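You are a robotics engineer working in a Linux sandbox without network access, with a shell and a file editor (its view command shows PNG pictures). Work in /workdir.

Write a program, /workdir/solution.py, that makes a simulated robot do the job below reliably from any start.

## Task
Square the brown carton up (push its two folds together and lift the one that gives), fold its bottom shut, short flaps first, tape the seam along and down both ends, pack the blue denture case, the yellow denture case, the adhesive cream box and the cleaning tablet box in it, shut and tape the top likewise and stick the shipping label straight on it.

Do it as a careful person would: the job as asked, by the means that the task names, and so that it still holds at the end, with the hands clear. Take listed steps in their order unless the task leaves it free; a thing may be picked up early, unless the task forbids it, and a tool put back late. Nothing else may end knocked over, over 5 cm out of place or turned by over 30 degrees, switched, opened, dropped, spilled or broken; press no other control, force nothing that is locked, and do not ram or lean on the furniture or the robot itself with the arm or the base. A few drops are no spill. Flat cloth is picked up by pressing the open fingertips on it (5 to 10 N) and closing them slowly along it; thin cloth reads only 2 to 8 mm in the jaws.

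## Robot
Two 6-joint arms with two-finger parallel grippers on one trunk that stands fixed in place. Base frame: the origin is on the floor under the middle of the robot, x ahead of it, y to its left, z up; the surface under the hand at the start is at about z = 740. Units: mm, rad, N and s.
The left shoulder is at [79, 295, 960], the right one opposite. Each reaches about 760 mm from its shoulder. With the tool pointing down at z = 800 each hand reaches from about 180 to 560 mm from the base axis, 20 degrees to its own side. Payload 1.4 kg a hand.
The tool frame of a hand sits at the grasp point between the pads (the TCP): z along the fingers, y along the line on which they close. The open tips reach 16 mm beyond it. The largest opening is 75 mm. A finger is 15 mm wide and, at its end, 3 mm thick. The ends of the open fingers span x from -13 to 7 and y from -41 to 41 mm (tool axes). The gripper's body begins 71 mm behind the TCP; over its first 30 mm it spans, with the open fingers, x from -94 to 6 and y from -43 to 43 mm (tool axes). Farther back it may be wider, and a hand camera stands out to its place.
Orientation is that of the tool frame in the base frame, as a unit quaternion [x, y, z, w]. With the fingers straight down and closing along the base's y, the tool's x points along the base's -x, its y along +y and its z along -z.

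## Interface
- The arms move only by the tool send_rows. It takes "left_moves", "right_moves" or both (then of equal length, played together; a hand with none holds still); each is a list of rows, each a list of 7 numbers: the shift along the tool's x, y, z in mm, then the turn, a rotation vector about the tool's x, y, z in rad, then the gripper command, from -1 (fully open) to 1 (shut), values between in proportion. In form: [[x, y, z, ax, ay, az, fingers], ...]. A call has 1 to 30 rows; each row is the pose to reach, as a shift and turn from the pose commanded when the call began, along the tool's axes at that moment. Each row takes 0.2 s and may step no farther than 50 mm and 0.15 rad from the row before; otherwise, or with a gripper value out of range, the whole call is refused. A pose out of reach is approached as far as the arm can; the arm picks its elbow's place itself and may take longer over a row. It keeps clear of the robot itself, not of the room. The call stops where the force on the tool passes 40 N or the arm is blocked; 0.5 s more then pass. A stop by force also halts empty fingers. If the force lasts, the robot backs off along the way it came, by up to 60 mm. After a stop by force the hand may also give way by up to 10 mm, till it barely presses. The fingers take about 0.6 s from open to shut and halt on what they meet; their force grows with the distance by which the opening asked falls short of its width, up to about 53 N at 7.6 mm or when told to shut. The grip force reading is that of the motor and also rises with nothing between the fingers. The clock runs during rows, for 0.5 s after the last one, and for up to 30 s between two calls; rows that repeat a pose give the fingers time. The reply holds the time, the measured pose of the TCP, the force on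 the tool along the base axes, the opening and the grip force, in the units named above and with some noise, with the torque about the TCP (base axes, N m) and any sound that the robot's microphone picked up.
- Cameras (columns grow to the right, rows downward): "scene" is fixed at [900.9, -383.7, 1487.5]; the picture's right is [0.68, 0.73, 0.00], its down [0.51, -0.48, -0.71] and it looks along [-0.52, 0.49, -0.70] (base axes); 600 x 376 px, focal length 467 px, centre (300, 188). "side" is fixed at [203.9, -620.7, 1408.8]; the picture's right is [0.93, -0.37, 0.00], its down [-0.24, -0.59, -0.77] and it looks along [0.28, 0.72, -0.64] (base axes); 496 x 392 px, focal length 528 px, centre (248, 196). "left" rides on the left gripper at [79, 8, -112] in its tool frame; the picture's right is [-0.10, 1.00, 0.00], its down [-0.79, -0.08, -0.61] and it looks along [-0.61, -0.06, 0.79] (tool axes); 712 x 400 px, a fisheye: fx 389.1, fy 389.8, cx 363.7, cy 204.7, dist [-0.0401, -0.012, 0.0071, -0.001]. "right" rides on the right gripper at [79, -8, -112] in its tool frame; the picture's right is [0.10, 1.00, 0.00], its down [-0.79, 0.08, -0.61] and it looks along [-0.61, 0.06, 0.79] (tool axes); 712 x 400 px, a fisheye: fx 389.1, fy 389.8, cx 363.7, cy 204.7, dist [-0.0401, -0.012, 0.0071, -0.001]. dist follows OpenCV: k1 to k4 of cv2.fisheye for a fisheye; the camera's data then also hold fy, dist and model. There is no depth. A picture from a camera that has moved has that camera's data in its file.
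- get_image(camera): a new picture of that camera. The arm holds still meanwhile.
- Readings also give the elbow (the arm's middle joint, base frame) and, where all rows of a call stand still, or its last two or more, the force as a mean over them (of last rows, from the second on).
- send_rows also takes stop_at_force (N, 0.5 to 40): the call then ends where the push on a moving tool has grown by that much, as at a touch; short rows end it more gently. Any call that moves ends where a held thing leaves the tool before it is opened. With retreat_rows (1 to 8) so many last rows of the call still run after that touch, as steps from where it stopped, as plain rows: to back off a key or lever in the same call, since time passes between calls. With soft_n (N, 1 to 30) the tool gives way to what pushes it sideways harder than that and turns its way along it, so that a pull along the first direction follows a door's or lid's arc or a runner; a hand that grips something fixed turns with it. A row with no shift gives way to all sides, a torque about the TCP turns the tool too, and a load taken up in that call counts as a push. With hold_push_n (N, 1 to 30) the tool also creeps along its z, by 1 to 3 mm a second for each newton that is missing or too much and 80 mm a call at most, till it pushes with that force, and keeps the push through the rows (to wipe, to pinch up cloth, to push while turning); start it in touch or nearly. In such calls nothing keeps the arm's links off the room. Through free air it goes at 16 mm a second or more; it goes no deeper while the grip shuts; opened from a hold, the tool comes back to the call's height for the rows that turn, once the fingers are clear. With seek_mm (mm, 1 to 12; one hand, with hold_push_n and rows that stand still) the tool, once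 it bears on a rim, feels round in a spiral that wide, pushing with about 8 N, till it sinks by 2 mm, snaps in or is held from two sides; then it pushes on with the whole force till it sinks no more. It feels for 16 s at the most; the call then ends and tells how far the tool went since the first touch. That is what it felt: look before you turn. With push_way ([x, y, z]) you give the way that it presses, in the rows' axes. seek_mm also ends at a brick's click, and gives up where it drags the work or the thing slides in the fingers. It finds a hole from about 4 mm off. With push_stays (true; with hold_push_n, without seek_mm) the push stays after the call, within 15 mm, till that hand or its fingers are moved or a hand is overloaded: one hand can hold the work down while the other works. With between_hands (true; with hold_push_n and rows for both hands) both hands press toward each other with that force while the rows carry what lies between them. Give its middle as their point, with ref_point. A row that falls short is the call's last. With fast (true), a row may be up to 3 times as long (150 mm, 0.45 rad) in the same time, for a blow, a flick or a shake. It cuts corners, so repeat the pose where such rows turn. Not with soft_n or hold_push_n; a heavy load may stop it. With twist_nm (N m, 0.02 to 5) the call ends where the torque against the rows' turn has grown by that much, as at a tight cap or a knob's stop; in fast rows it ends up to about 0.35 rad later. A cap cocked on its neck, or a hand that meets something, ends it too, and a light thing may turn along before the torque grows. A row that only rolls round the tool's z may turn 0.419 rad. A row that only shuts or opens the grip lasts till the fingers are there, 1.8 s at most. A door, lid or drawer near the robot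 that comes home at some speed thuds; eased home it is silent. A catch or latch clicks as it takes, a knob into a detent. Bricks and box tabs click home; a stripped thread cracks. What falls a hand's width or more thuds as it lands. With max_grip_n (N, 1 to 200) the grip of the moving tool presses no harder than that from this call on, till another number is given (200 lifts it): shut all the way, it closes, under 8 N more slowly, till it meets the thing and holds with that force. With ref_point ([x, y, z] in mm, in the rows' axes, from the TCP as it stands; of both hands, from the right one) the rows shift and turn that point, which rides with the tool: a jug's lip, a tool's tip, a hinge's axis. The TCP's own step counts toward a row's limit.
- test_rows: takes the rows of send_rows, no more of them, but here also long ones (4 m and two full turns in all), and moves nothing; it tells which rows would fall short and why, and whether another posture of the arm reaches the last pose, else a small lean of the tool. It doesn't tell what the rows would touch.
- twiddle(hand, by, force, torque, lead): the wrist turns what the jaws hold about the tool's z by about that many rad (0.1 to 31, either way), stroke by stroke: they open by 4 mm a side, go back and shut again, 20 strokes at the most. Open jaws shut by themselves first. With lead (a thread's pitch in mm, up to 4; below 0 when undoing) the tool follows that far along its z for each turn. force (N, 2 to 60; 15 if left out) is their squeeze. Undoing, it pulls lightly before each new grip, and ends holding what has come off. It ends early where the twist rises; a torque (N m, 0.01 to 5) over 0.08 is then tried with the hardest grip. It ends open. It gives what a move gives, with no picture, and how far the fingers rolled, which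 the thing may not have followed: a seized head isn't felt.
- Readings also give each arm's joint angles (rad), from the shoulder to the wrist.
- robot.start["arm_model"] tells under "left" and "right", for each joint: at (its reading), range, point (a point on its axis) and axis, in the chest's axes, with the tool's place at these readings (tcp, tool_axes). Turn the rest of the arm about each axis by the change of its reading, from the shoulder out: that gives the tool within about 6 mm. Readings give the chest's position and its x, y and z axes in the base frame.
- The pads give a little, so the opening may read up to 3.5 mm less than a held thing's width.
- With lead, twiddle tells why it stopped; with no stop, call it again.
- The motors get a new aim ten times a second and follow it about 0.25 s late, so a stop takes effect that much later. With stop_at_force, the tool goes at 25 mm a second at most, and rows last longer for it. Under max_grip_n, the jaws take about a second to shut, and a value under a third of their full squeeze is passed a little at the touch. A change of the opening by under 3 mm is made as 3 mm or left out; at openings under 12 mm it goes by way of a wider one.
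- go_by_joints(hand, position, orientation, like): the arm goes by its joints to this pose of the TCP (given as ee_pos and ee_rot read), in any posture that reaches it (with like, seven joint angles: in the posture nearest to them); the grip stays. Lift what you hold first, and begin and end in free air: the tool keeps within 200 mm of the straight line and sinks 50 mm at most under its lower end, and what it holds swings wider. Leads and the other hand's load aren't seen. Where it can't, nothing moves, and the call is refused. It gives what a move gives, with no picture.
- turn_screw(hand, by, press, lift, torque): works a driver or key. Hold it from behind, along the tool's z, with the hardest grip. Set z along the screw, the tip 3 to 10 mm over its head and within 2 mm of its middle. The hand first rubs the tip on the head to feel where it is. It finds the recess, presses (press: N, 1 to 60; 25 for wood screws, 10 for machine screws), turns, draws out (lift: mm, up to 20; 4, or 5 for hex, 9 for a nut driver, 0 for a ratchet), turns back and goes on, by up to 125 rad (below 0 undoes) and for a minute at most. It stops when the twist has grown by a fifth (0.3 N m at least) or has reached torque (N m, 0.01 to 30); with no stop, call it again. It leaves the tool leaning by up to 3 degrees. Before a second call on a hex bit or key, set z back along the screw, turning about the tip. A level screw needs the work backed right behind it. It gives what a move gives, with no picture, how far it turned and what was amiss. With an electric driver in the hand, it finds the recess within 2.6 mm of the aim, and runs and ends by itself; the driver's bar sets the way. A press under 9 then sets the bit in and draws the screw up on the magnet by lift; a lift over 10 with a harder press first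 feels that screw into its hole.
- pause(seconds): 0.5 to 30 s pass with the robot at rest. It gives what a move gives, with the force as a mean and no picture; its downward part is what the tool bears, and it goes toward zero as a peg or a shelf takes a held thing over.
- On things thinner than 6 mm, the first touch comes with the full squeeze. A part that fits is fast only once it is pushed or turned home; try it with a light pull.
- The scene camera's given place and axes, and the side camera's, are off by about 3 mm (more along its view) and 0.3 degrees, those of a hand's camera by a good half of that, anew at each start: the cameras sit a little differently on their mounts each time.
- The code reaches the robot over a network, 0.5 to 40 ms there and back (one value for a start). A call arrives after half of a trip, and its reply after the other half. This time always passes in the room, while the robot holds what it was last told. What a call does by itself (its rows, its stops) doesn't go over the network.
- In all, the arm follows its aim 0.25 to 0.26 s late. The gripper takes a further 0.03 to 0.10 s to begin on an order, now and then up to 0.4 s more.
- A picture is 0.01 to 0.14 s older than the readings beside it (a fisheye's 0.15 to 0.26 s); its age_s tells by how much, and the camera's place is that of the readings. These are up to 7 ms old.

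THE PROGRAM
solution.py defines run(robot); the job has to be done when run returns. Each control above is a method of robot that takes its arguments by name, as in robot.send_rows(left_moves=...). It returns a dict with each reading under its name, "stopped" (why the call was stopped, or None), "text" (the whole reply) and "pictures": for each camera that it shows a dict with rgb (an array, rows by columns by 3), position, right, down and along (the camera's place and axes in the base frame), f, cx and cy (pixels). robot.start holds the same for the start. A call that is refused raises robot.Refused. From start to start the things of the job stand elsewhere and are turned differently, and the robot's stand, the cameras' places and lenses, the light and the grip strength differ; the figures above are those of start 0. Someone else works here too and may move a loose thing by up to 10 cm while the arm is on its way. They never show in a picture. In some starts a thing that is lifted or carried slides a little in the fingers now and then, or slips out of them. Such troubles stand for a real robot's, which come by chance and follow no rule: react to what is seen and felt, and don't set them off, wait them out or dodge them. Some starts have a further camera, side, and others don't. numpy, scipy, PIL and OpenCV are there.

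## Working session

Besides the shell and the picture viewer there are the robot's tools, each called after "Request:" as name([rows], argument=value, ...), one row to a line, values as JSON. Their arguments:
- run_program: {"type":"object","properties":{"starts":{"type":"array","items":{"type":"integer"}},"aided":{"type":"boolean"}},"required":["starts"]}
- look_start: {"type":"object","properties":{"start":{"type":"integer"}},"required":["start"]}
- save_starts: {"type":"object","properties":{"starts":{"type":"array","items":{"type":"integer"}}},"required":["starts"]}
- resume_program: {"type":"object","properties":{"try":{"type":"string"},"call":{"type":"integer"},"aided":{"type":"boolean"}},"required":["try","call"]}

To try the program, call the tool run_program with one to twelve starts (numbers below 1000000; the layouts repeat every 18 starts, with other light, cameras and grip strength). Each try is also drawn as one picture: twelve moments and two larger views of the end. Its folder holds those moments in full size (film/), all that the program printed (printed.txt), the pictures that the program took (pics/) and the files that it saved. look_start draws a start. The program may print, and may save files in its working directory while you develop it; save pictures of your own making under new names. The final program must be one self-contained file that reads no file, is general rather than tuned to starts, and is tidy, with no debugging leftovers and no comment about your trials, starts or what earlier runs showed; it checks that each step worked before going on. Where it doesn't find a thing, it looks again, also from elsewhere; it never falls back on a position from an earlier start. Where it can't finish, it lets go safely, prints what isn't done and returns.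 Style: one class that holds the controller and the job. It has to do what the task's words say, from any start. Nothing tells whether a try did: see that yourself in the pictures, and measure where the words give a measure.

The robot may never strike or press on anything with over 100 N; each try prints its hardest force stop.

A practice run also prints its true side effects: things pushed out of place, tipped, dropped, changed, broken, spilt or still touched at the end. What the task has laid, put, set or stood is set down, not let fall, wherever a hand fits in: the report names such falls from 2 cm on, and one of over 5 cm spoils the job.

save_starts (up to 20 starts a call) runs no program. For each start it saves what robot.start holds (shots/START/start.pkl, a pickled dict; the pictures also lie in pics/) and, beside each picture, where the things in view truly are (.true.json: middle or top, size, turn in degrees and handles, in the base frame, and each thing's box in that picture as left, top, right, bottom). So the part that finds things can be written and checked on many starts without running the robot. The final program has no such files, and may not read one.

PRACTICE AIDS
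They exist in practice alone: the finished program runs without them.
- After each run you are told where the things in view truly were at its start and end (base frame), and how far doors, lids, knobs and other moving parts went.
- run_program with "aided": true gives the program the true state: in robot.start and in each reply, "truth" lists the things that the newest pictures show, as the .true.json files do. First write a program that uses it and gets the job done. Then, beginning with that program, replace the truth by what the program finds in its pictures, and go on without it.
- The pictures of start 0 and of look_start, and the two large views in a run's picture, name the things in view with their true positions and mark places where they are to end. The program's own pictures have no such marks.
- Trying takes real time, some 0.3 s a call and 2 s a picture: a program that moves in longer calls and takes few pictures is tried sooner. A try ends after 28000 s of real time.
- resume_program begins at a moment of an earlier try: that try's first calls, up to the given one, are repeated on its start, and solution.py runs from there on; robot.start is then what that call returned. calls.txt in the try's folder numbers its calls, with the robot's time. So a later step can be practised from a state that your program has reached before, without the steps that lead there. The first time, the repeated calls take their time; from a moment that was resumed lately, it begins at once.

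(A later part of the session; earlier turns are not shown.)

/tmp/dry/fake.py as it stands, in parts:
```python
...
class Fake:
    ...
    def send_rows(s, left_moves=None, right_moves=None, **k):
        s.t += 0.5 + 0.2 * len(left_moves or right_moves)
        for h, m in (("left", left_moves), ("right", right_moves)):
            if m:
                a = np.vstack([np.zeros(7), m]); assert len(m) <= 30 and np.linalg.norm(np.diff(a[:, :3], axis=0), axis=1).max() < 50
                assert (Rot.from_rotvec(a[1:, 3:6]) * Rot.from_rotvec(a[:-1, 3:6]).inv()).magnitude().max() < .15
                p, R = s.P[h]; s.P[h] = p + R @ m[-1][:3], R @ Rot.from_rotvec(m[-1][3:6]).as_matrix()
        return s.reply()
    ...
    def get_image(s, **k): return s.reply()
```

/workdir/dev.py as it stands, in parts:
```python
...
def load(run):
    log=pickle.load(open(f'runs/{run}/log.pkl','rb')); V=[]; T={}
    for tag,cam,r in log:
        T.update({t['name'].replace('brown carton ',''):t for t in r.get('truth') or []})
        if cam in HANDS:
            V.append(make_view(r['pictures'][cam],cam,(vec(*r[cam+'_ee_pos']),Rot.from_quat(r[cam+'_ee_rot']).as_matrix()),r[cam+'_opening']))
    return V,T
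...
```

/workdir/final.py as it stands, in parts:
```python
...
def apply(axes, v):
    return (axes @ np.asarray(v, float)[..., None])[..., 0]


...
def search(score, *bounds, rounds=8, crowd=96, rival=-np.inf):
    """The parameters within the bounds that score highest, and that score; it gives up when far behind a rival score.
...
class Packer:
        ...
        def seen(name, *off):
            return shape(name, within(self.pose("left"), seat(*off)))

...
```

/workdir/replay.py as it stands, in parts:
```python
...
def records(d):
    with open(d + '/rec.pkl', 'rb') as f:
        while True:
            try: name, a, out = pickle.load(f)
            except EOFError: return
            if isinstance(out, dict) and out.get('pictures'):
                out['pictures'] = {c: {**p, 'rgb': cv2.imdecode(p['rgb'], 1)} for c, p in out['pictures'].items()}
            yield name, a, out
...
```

```bash
cd /workdir && cat > solution.py <<'E'
import numpy as np, re
from scipy.spatial.transform import Rotation as R
def run(robot):
    s = robot.start
    p0, R0 = np.array(s["left_ee_pos"]), R.from_quat(s["left_ee_rot"])
    cmd = [p0.copy(), R0]
    def go(p, Q, f, n=3, **o):
        fs = np.resize(f, n)
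        r = robot.send_rows(left_moves=[[*cmd[1].inv().apply(p - cmd[0]), *(cmd[1].inv() * Q).as_rotvec(), float(g)] for g in fs], **o)
        cmd[:] = (np.array(r["left_ee_pos"]), R.from_quat(r["left_ee_rot"])) if r["stopped"] else (p, Q)
        m = re.search(r"limit at (\d+)", r["stopped"] or "")
        return (int(m[1]) if m else 0), r
    for mode in "fast", "7", "12":
        rng = np.random.default_rng(1); out = []; ts = []
        for k in range(40):
            off, a = rng.uniform(-1, 1, 3) * (3, 4, 2) * (k > 0), rng.uniform(-1, 1, 3) * (2, 2, 2) * (k > 0)
            p, Q = p0 + R0.apply(off), R0 * R.from_rotvec(np.radians(a))
            t = go(p, Q, -0.47, 2)[1]["time"]
            if mode == "fast":
                f, r = go(p, Q, 1, 5); g = 0
            else:
                f, r = go(p, Q, 1, 5, max_grip_n=int(mode)); w = r["left_opening"], r["left_grip_force"]; g, r = go(p, Q, 1, 3, max_grip_n=200)
                if k < 2: print(mode, w, r["left_opening"], r["left_grip_force"], r["time"] - t)
            if f or g: out.append((k, f, g, off.round(1).tolist(), a.round(1).tolist()))
            go(p, Q, -0.47, 3); go(p, Q, -0.47, 1)
        print(mode, len(out), out)
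E
```

```text
(no output)
```

Request:
resume_program(try="100_start285", call=339)

```text
start 285: the program ran to its end; ended at 1347 s after 560 calls; force stops 0; side effects: pk carton front bottom is still touched; pk carton back bottom is still touched; picture: runs/101_start285/film.png
truly, at the start (base frame, mm): brown carton middle [302.0, 140.0, 742.0], turned -83.0 degrees; blue denture case middle [500.0, 223.0, 758.0], turned -108.0 degrees; brown carton inside top [260.0, 135.0, 813.0], turned -83.0 degrees; yellow denture case middle [506.0, 123.0, 758.0], turned 10.0 degrees; adhesive cream box middle [371.0, -131.0, 752.0], turned 11.0 degrees; cleaning tablet box middle [504.0, -69.0, 757.0], turned 49.0 degrees; shipping label middle [497.0, -210.0, 815.0], turned -112.0 degrees; red tape gun middle [355.0, 354.0, 769.0], turned 4.0 degrees; brown carton left top flap middle [378.0, 174.0, 748.0], turned to 0.0 degrees (shut 90.0, open 0.0); brown carton left wall middle [299.0, 165.0, 748.0], turned to 2.0 degrees (shut 90.0, open 0.0); brown carton front top flap middle [385.0, 150.0, 742.0], turned to 0.0 degrees (shut 90.0, open 0.0); brown carton left bottom flap middle [219.0, 155.0, 748.0], turned to 0.0 degrees (shut 90.0, open 0.0); brown carton front bottom flap middle [218.0, 130.0, 742.0], turned to 0.0 degrees (shut 90.0, open 0.0); brown carton back top flap middle [402.0, 11.0, 751.0], turned to 0.0 degrees (shut 90.0, open 0.0); brown carton back wall middle [318.0, 1.0, 751.0], turned to 178.0 degrees (shut 90.0, open 0.0); brown carton right top flap middle [401.0, -14.0, 744.0], turned to -0.0 degrees (shut 90.0, open 0.0)
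truly, at the end (base frame, mm): brown carton middle [346.0, 88.0, 859.0], turned -160.0 degrees; blue denture case middle [500.0, 223.0, 758.0], turned -108.0 degrees; brown carton inside top [371.0, 21.0, 901.0], turned -160.0 degrees; yellow denture case middle [507.0, 123.0, 758.0], turned 10.0 degrees; adhesive cream box middle [371.0, -131.0, 752.0], turned 11.0 degrees; cleaning tablet box middle [504.0, -69.0, 757.0], turned 49.0 degrees; shipping label middle [497.0, -210.0, 815.0], turned -112.0 degrees; brown carton front bottom flap middle [359.0, 55.0, 907.0], turned to 90.3 degrees (shut 90.0, open 0.0); brown carton left bottom flap middle [428.0, 41.0, 903.0], turned to 90.0 degrees (shut 90.0, open 0.0); brown carton back bottom flap middle [383.0, -14.0, 909.0], turned to 86.1 degrees (shut 90.0, open 0.0); red tape gun middle [350.0, 335.0, 769.0], turned -43.0 degrees; brown carton right bottom flap middle [313.0, 0.0, 903.0], turned to 90.0 degrees (shut 90.0, open 0.0); brown carton left wall middle [462.0, 53.0, 859.0], turned to 89.8 degrees (shut 90.0, open 0.0); brown carton back wall middle [395.0, -47.0, 859.0], turned to 90.2 degrees (shut 90.0, open 0.0); brown carton right wall middle [280.0, -12.0, 859.0], turned to 89.8 degrees (shut 90.0, open 0.0); brown carton front top flap middle [346.0, 89.0, 775.0], turned to -0.3 degrees (shut 90.0, open 0.0)
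truly, parts that move: brown carton left top flap turns from 90 (shut) to 0 (open) degrees: 0 at the start, -1.1 to 1.8 on the way, -0.7 at the end; brown carton left wall turns from 90 (shut) to 0 (open) degrees: 2 at the start, 2 to 135 on the way, 89.8 at the end; brown carton front top flap turns from 90 (shut) to 0 (open) degrees: 0 at the start, -1.6 to 1.8 on the way, -0.3 at the end; brown carton left bottom flap turns from 90 (shut) to 0 (open) degrees: 0 at the start, 0 to 119.2 on the way, 90 at the end; brown carton front bottom flap turns from 90 (shut) to 0 (open) degrees: 0 at the start, -40.4 to 90.3 on the way, 90.3 at the end; brown carton back top flap turns from 90 (shut) to 0 (open) degrees: 0 at the start, -0.5 to 3.4 on the way, 1 at the end; brown carton back wall turns from 90 (shut) to 0 (open) degrees: 178 at the start, 45 to 178 on the way, 90.2 at the end; brown carton right top flap turns from 90 (shut) to 0 (open) degrees: -0 at the start, -0 to 0.1 on the way, 0.1 at the end
fast 0 []
7 (22.1, 5.0) 21.8 51.9 4.899999999999977
7 (22.1, 7.1) 21.8 51.6 4.900000000000091
7 0 []
12 (21.8, 12.1) 21.8 51.9 4.899999999999864
12 (22.1, 15.0) 21.8 52.0 4.900000000000091
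12 0 []
```

```bash
cd /workdir && cat > solution.py <<'E'
def run(robot):
    r = robot.send_rows(left_moves=[[0, 0, 0, 0, 0, 0, 1]] * 5)
    print(r["stopped"], r["left_ee_pos"], r["left_mean force"])
    robot.get_image(camera="left")
    for k in range(10):
        robot.send_rows(left_moves=[[0, 0, 0, 0, 0, 0, -0.47]] * 3)
        r = robot.send_rows(left_moves=[[0, 0, 0, 0, 0, 0, 1]] * 5)
        print((r["stopped"] or "")[60:80], r["left_mean force"])
E
python3 - <<'E'
from replay import *
import glob
for d in sorted(glob.glob('runs/100_*')):
    f=open(d+'/rec.pkl','rb'); prev=None; out_=[]; n=-1
    while True:
        try: name,a,out=pickle.load(f); n+=1
        except EOFError: break
        if isinstance(out,dict) and 'left_opening' in out:
            if prev and abs(prev['left_opening']-55)<1 and abs(out['left_opening']-22)<1.5: out_.append('%d %s F%s'%(n,np.subtract(out['left_ee_pos'],prev['left_ee_pos']).round(1),np.round(out['left_mean force'][2])))
            prev=out
    print(d[-3:],*out_)
E
```

```text
270 156 [-1.3  0.6 -0.5] F4.0 340 [ 1.9  0.4 -0.2] F3.0 841 [-0.2 -0.3 -0.1] F2.0 1042 [-0.7 -0.2 -1. ] F6.0
271 159 [-0.4  0.2 -0.7] F2.0 344 [ 0.   0.2 -0.5] F2.0 938 [-0.8  1.1  0. ] F2.0 1139 [-0.1  0.4 -0.5] F3.0
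273 157 [ 0.8 -0.2 -0.2] F3.0 344 [-0.4  0.4 -0.3] F2.0 838 [-0.2 -0.2 -1.2] F2.0 1040 [ 0.3  0.4 -0.6] F2.0
274 156 [ 0.5  0.1 -0.2] F2.0 343 [ 0.7  0.  -0.1] F1.0 902 [ 0.1 -1.1  0. ] F2.0 1102 [-0.9  0.6 -1.3] F1.0
277 159 [-1.6 -0.1 -2.4] F1.0 345 [-1.7 -0.5 -0.7] F2.0 866 [-0.7 -0.1 -0.8] F2.0 1067 [-0.7  0.2 -0.6] F2.0
278 155 [-0.5  0.2 -0.4] F3.0 341 [-0.3  0.4 -0.7] F3.0 817 [0.9 0.6 0.2] F3.0 1019 [-0.6  0.9 -0.4] F4.0
279 157 [-2.   0.  -1.2] F2.0 344 [0.4 0.7 0.9] F6.0 922 [-0.1 -1.3 -0.2] F2.0 1123 [ 0.   0.  -0.2] F3.0
282 160 [ 1.6  0.2 -1.4] F7.0 347 [-0.5 -0.2  0.1] F2.0 772 [ 1.2  3.  -0.6] F8.0 972 [ 0.   0.5 -0.2] F5.0
283 156 [-0.3 -0.1 -0.1] F2.0 343 [ 0.  -0.1  0. ] F2.0 880 [-0.3  0.1 -0.9] F2.0 1080 [-0.5  0.1 -0.2] F2.0
285 155 [-1.4  1.  -0.8] F4.0 340 [4.4 2.2 0.3] F13.0 780 [ 0.4 -0.8  0.7] F4.0 982 [-0.5  1.9 -0.5] F4.0
286 157 [-0.3  0.6  0. ] F3.0 344 [0.7 0.5 1. ] F12.0 765 [-0.8 -1.8  0.3] F4.0 965 [-1.6  1.  -0.4] F4.0
287 155 [-1.5  0.6 -1.2] F2.0 341 [-2.4  0.  -1.8] F1.0 824 [ 0.5  0.4 -0.4] F2.0 855 [-0.6 -1.1 -0.8] F3.0 1056 [ 1.2  0.1 -0.6] F3.0
```

Request:
resume_program(try="100_start285", call=339)

```text
start 285: the program ran to its end; ended at 543 s after 22 calls; force stops 1, the hardest at 94 N; side effects: pk gun is still touched; pk carton back bottom is still touched; pk carton front bottom is still touched; picture: runs/102_start285/film.png
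truly, at the start (base frame, mm): brown carton middle [302.0, 140.0, 742.0], turned -83.0 degrees; blue denture case middle [500.0, 223.0, 758.0], turned -108.0 degrees; brown carton inside top [260.0, 135.0, 813.0], turned -83.0 degrees; yellow denture case middle [506.0, 123.0, 758.0], turned 10.0 degrees; adhesive cream box middle [371.0, -131.0, 752.0], turned 11.0 degrees; cleaning tablet box middle [504.0, -69.0, 757.0], turned 49.0 degrees; shipping label middle [497.0, -210.0, 815.0], turned -112.0 degrees; red tape gun middle [355.0, 354.0, 769.0], turned 4.0 degrees; brown carton left top flap middle [378.0, 174.0, 748.0], turned to 0.0 degrees (shut 90.0, open 0.0); brown carton left wall middle [299.0, 165.0, 748.0], turned to 2.0 degrees (shut 90.0, open 0.0); brown carton front top flap middle [385.0, 150.0, 742.0], turned to 0.0 degrees (shut 90.0, open 0.0); brown carton left bottom flap middle [219.0, 155.0, 748.0], turned to 0.0 degrees (shut 90.0, open 0.0); brown carton front bottom flap middle [218.0, 130.0, 742.0], turned to 0.0 degrees (shut 90.0, open 0.0); brown carton back top flap middle [402.0, 11.0, 751.0], turned to 0.0 degrees (shut 90.0, open 0.0); brown carton back wall middle [318.0, 1.0, 751.0], turned to 178.0 degrees (shut 90.0, open 0.0); brown carton right top flap middle [401.0, -14.0, 744.0], turned to -0.0 degrees (shut 90.0, open 0.0)
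truly, at the end (base frame, mm): brown carton middle [344.0, 92.0, 859.0], turned -160.0 degrees; blue denture case middle [500.0, 223.0, 758.0], turned -108.0 degrees; brown carton inside top [368.0, 24.0, 901.0], turned -160.0 degrees; yellow denture case middle [507.0, 123.0, 758.0], turned 10.0 degrees; adhesive cream box middle [371.0, -131.0, 752.0], turned 11.0 degrees; cleaning tablet box middle [504.0, -69.0, 757.0], turned 49.0 degrees; shipping label middle [497.0, -210.0, 815.0], turned -112.0 degrees; brown carton front bottom flap middle [356.0, 59.0, 914.0], turned to 78.3 degrees (shut 90.0, open 0.0); brown carton left bottom flap middle [426.0, 45.0, 904.0], turned to 88.9 degrees (shut 90.0, open 0.0); brown carton back bottom flap middle [381.0, -10.0, 915.0], turned to 78.0 degrees (shut 90.0, open 0.0); red tape gun middle [348.0, 340.0, 769.0], turned -44.0 degrees; brown carton right bottom flap middle [311.0, 4.0, 904.0], turned to 88.9 degrees (shut 90.0, open 0.0); brown carton left wall middle [460.0, 57.0, 859.0], turned to 89.9 degrees (shut 90.0, open 0.0); brown carton back wall middle [393.0, -43.0, 859.0], turned to 90.1 degrees (shut 90.0, open 0.0); brown carton right wall middle [277.0, -9.0, 859.0], turned to 89.9 degrees (shut 90.0, open 0.0); brown carton front top flap middle [344.0, 91.0, 775.0], turned to 1.9 degrees (shut 90.0, open 0.0)
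truly, parts that move: brown carton left top flap turns from 90 (shut) to 0 (open) degrees: 0 at the start, 0 to 0 on the way, 0 at the end; brown carton left wall turns from 90 (shut) to 0 (open) degrees: 2 at the start, 2 to 89.9 on the way, 89.9 at the end; brown carton front top flap turns from 90 (shut) to 0 (open) degrees: 0 at the start, -1.5 to 2.1 on the way, 1.9 at the end; brown carton left bottom flap turns from 90 (shut) to 0 (open) degrees: 0 at the start, 0 to 90 on the way, 88.9 at the end; brown carton front bottom flap turns from 90 (shut) to 0 (open) degrees: 0 at the start, 0 to 90.3 on the way, 78.3 at the end; brown carton back top flap turns from 90 (shut) to 0 (open) degrees: 0 at the start, 0 to 0 on the way, 0 at the end; brown carton back wall turns from 90 (shut) to 0 (open) degrees: 178 at the start, 90.1 to 178 on the way, 90.1 at the end; brown carton right top flap turns from 90 (shut) to 0 (open) degrees: -0 at the start, -0 to -0 on the way, -0 at the end
stopped in row 1 (left hand): the force on the tool passed its limit at 94 N (the readings are from after the stop); the commanded pose is now the measured one [305.5, 373.4, 770.4] [-2.93, 0.8, 12.23]
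 [1.67, 1.25, 0.25]
 [1.22, 0.85, 0.26]
 [0.82, 0.37, 0.98]
 [1.04, 1.04, 1.69]
 [1.09, 0.38, 1.81]
 [0.04, 0.26, -0.28]
 [-0.37, -0.16, -0.17]
 [-0.37, -0.17, -0.15]
 [-0.14, -0.22, 0.02]
 [0.0, -0.24, -0.1]
```

```bash
cd /workdir && cat > solution.py <<'E'
def run(robot):
    for n in 7, 200:
        r = robot.send_rows(left_moves=[[0, 0, 0, 0, 0, 0, 1]] * 5, max_grip_n=n)
        print(r["time"], r["stopped"], r["left_ee_pos"], r["left_mean force"], r["left_opening"], [l for l in r["text"].split("\n") if "hardest" in l])
E
python3 - <<'E'
from replay import *
import glob, collections, re
for d in sorted(glob.glob('runs/100_*')):
    f=open(d+'/rec.pkl','rb'); seen=[]; n=-1
    while True:
        try: name,a,out=pickle.load(f); n+=1
        except EOFError: break
        for l in (out['text'].split('\n') if isinstance(out,dict) else ['hardest REFUSED '+out]):
            if l.startswith('hardest') and l not in [s[1] for s in seen]: seen.append((n,l))
    print(d[-3:],*seen)
E
```

```text
270
271
273
274
277
278
279
282
283
285
286
287
```

Request:
resume_program(try="100_start285", call=339)

```text
start 285: the program ran to its end; ended at 515 s after 2 calls; force stops 0; side effects: pk carton front bottom is still touched; pk gun is still touched; pk carton back bottom is still touched; picture: runs/103_start285/film.png
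truly, at the start (base frame, mm): brown carton middle [302.0, 140.0, 742.0], turned -83.0 degrees; blue denture case middle [500.0, 223.0, 758.0], turned -108.0 degrees; brown carton inside top [260.0, 135.0, 813.0], turned -83.0 degrees; yellow denture case middle [506.0, 123.0, 758.0], turned 10.0 degrees; adhesive cream box middle [371.0, -131.0, 752.0], turned 11.0 degrees; cleaning tablet box middle [504.0, -69.0, 757.0], turned 49.0 degrees; shipping label middle [497.0, -210.0, 815.0], turned -112.0 degrees; red tape gun middle [355.0, 354.0, 769.0], turned 4.0 degrees; brown carton left top flap middle [378.0, 174.0, 748.0], turned to 0.0 degrees (shut 90.0, open 0.0); brown carton left wall middle [299.0, 165.0, 748.0], turned to 2.0 degrees (shut 90.0, open 0.0); brown carton front top flap middle [385.0, 150.0, 742.0], turned to 0.0 degrees (shut 90.0, open 0.0); brown carton left bottom flap middle [219.0, 155.0, 748.0], turned to 0.0 degrees (shut 90.0, open 0.0); brown carton front bottom flap middle [218.0, 130.0, 742.0], turned to 0.0 degrees (shut 90.0, open 0.0); brown carton back top flap middle [402.0, 11.0, 751.0], turned to 0.0 degrees (shut 90.0, open 0.0); brown carton back wall middle [318.0, 1.0, 751.0], turned to 178.0 degrees (shut 90.0, open 0.0); brown carton right top flap middle [401.0, -14.0, 744.0], turned to -0.0 degrees (shut 90.0, open 0.0)
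truly, at the end (base frame, mm): brown carton middle [346.0, 87.0, 859.0], turned -160.0 degrees; blue denture case middle [500.0, 223.0, 758.0], turned -108.0 degrees; brown carton inside top [370.0, 20.0, 901.0], turned -160.0 degrees; yellow denture case middle [507.0, 123.0, 758.0], turned 10.0 degrees; adhesive cream box middle [371.0, -131.0, 752.0], turned 11.0 degrees; cleaning tablet box middle [504.0, -69.0, 757.0], turned 49.0 degrees; shipping label middle [497.0, -210.0, 815.0], turned -112.0 degrees; brown carton front bottom flap middle [358.0, 54.0, 907.0], turned to 90.3 degrees (shut 90.0, open 0.0); brown carton left bottom flap middle [428.0, 40.0, 903.0], turned to 90.0 degrees (shut 90.0, open 0.0); brown carton back bottom flap middle [382.0, -15.0, 909.0], turned to 85.9 degrees (shut 90.0, open 0.0); red tape gun middle [346.0, 341.0, 769.0], turned -45.0 degrees; brown carton right bottom flap middle [313.0, -1.0, 903.0], turned to 90.0 degrees (shut 90.0, open 0.0); brown carton left wall middle [461.0, 53.0, 859.0], turned to 89.9 degrees (shut 90.0, open 0.0); brown carton back wall middle [395.0, -48.0, 858.0], turned to 90.1 degrees (shut 90.0, open 0.0); brown carton right wall middle [279.0, -13.0, 859.0], turned to 89.9 degrees (shut 90.0, open 0.0); brown carton front top flap middle [345.0, 88.0, 775.0], turned to -1.5 degrees (shut 90.0, open 0.0)
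truly, parts that move: brown carton left top flap turns from 90 (shut) to 0 (open) degrees: 0 at the start, 0 to 0 on the way, 0 at the end; brown carton left wall turns from 90 (shut) to 0 (open) degrees: 2 at the start, 2 to 89.9 on the way, 89.9 at the end; brown carton front top flap turns from 90 (shut) to 0 (open) degrees: 0 at the start, -1.5 to 0 on the way, -1.5 at the end; brown carton left bottom flap turns from 90 (shut) to 0 (open) degrees: 0 at the start, 0 to 90 on the way, 90 at the end; brown carton front bottom flap turns from 90 (shut) to 0 (open) degrees: 0 at the start, 0 to 90.3 on the way, 90.3 at the end; brown carton back top flap turns from 90 (shut) to 0 (open) degrees: 0 at the start, 0 to 0 on the way, 0 at the end; brown carton back wall turns from 90 (shut) to 0 (open) degrees: 178 at the start, 90.1 to 178 on the way, 90.1 at the end; brown carton right top flap turns from 90 (shut) to 0 (open) degrees: -0 at the start, -0 to -0 on the way, -0 at the end
513.9 None [300.9, 370.9, 769.0] [-0.43, 0.1, 1.83] 22.1 []
515.5 None [300.9, 370.9, 769.0] [-0.79, -0.27, 1.43] 21.8 []
```

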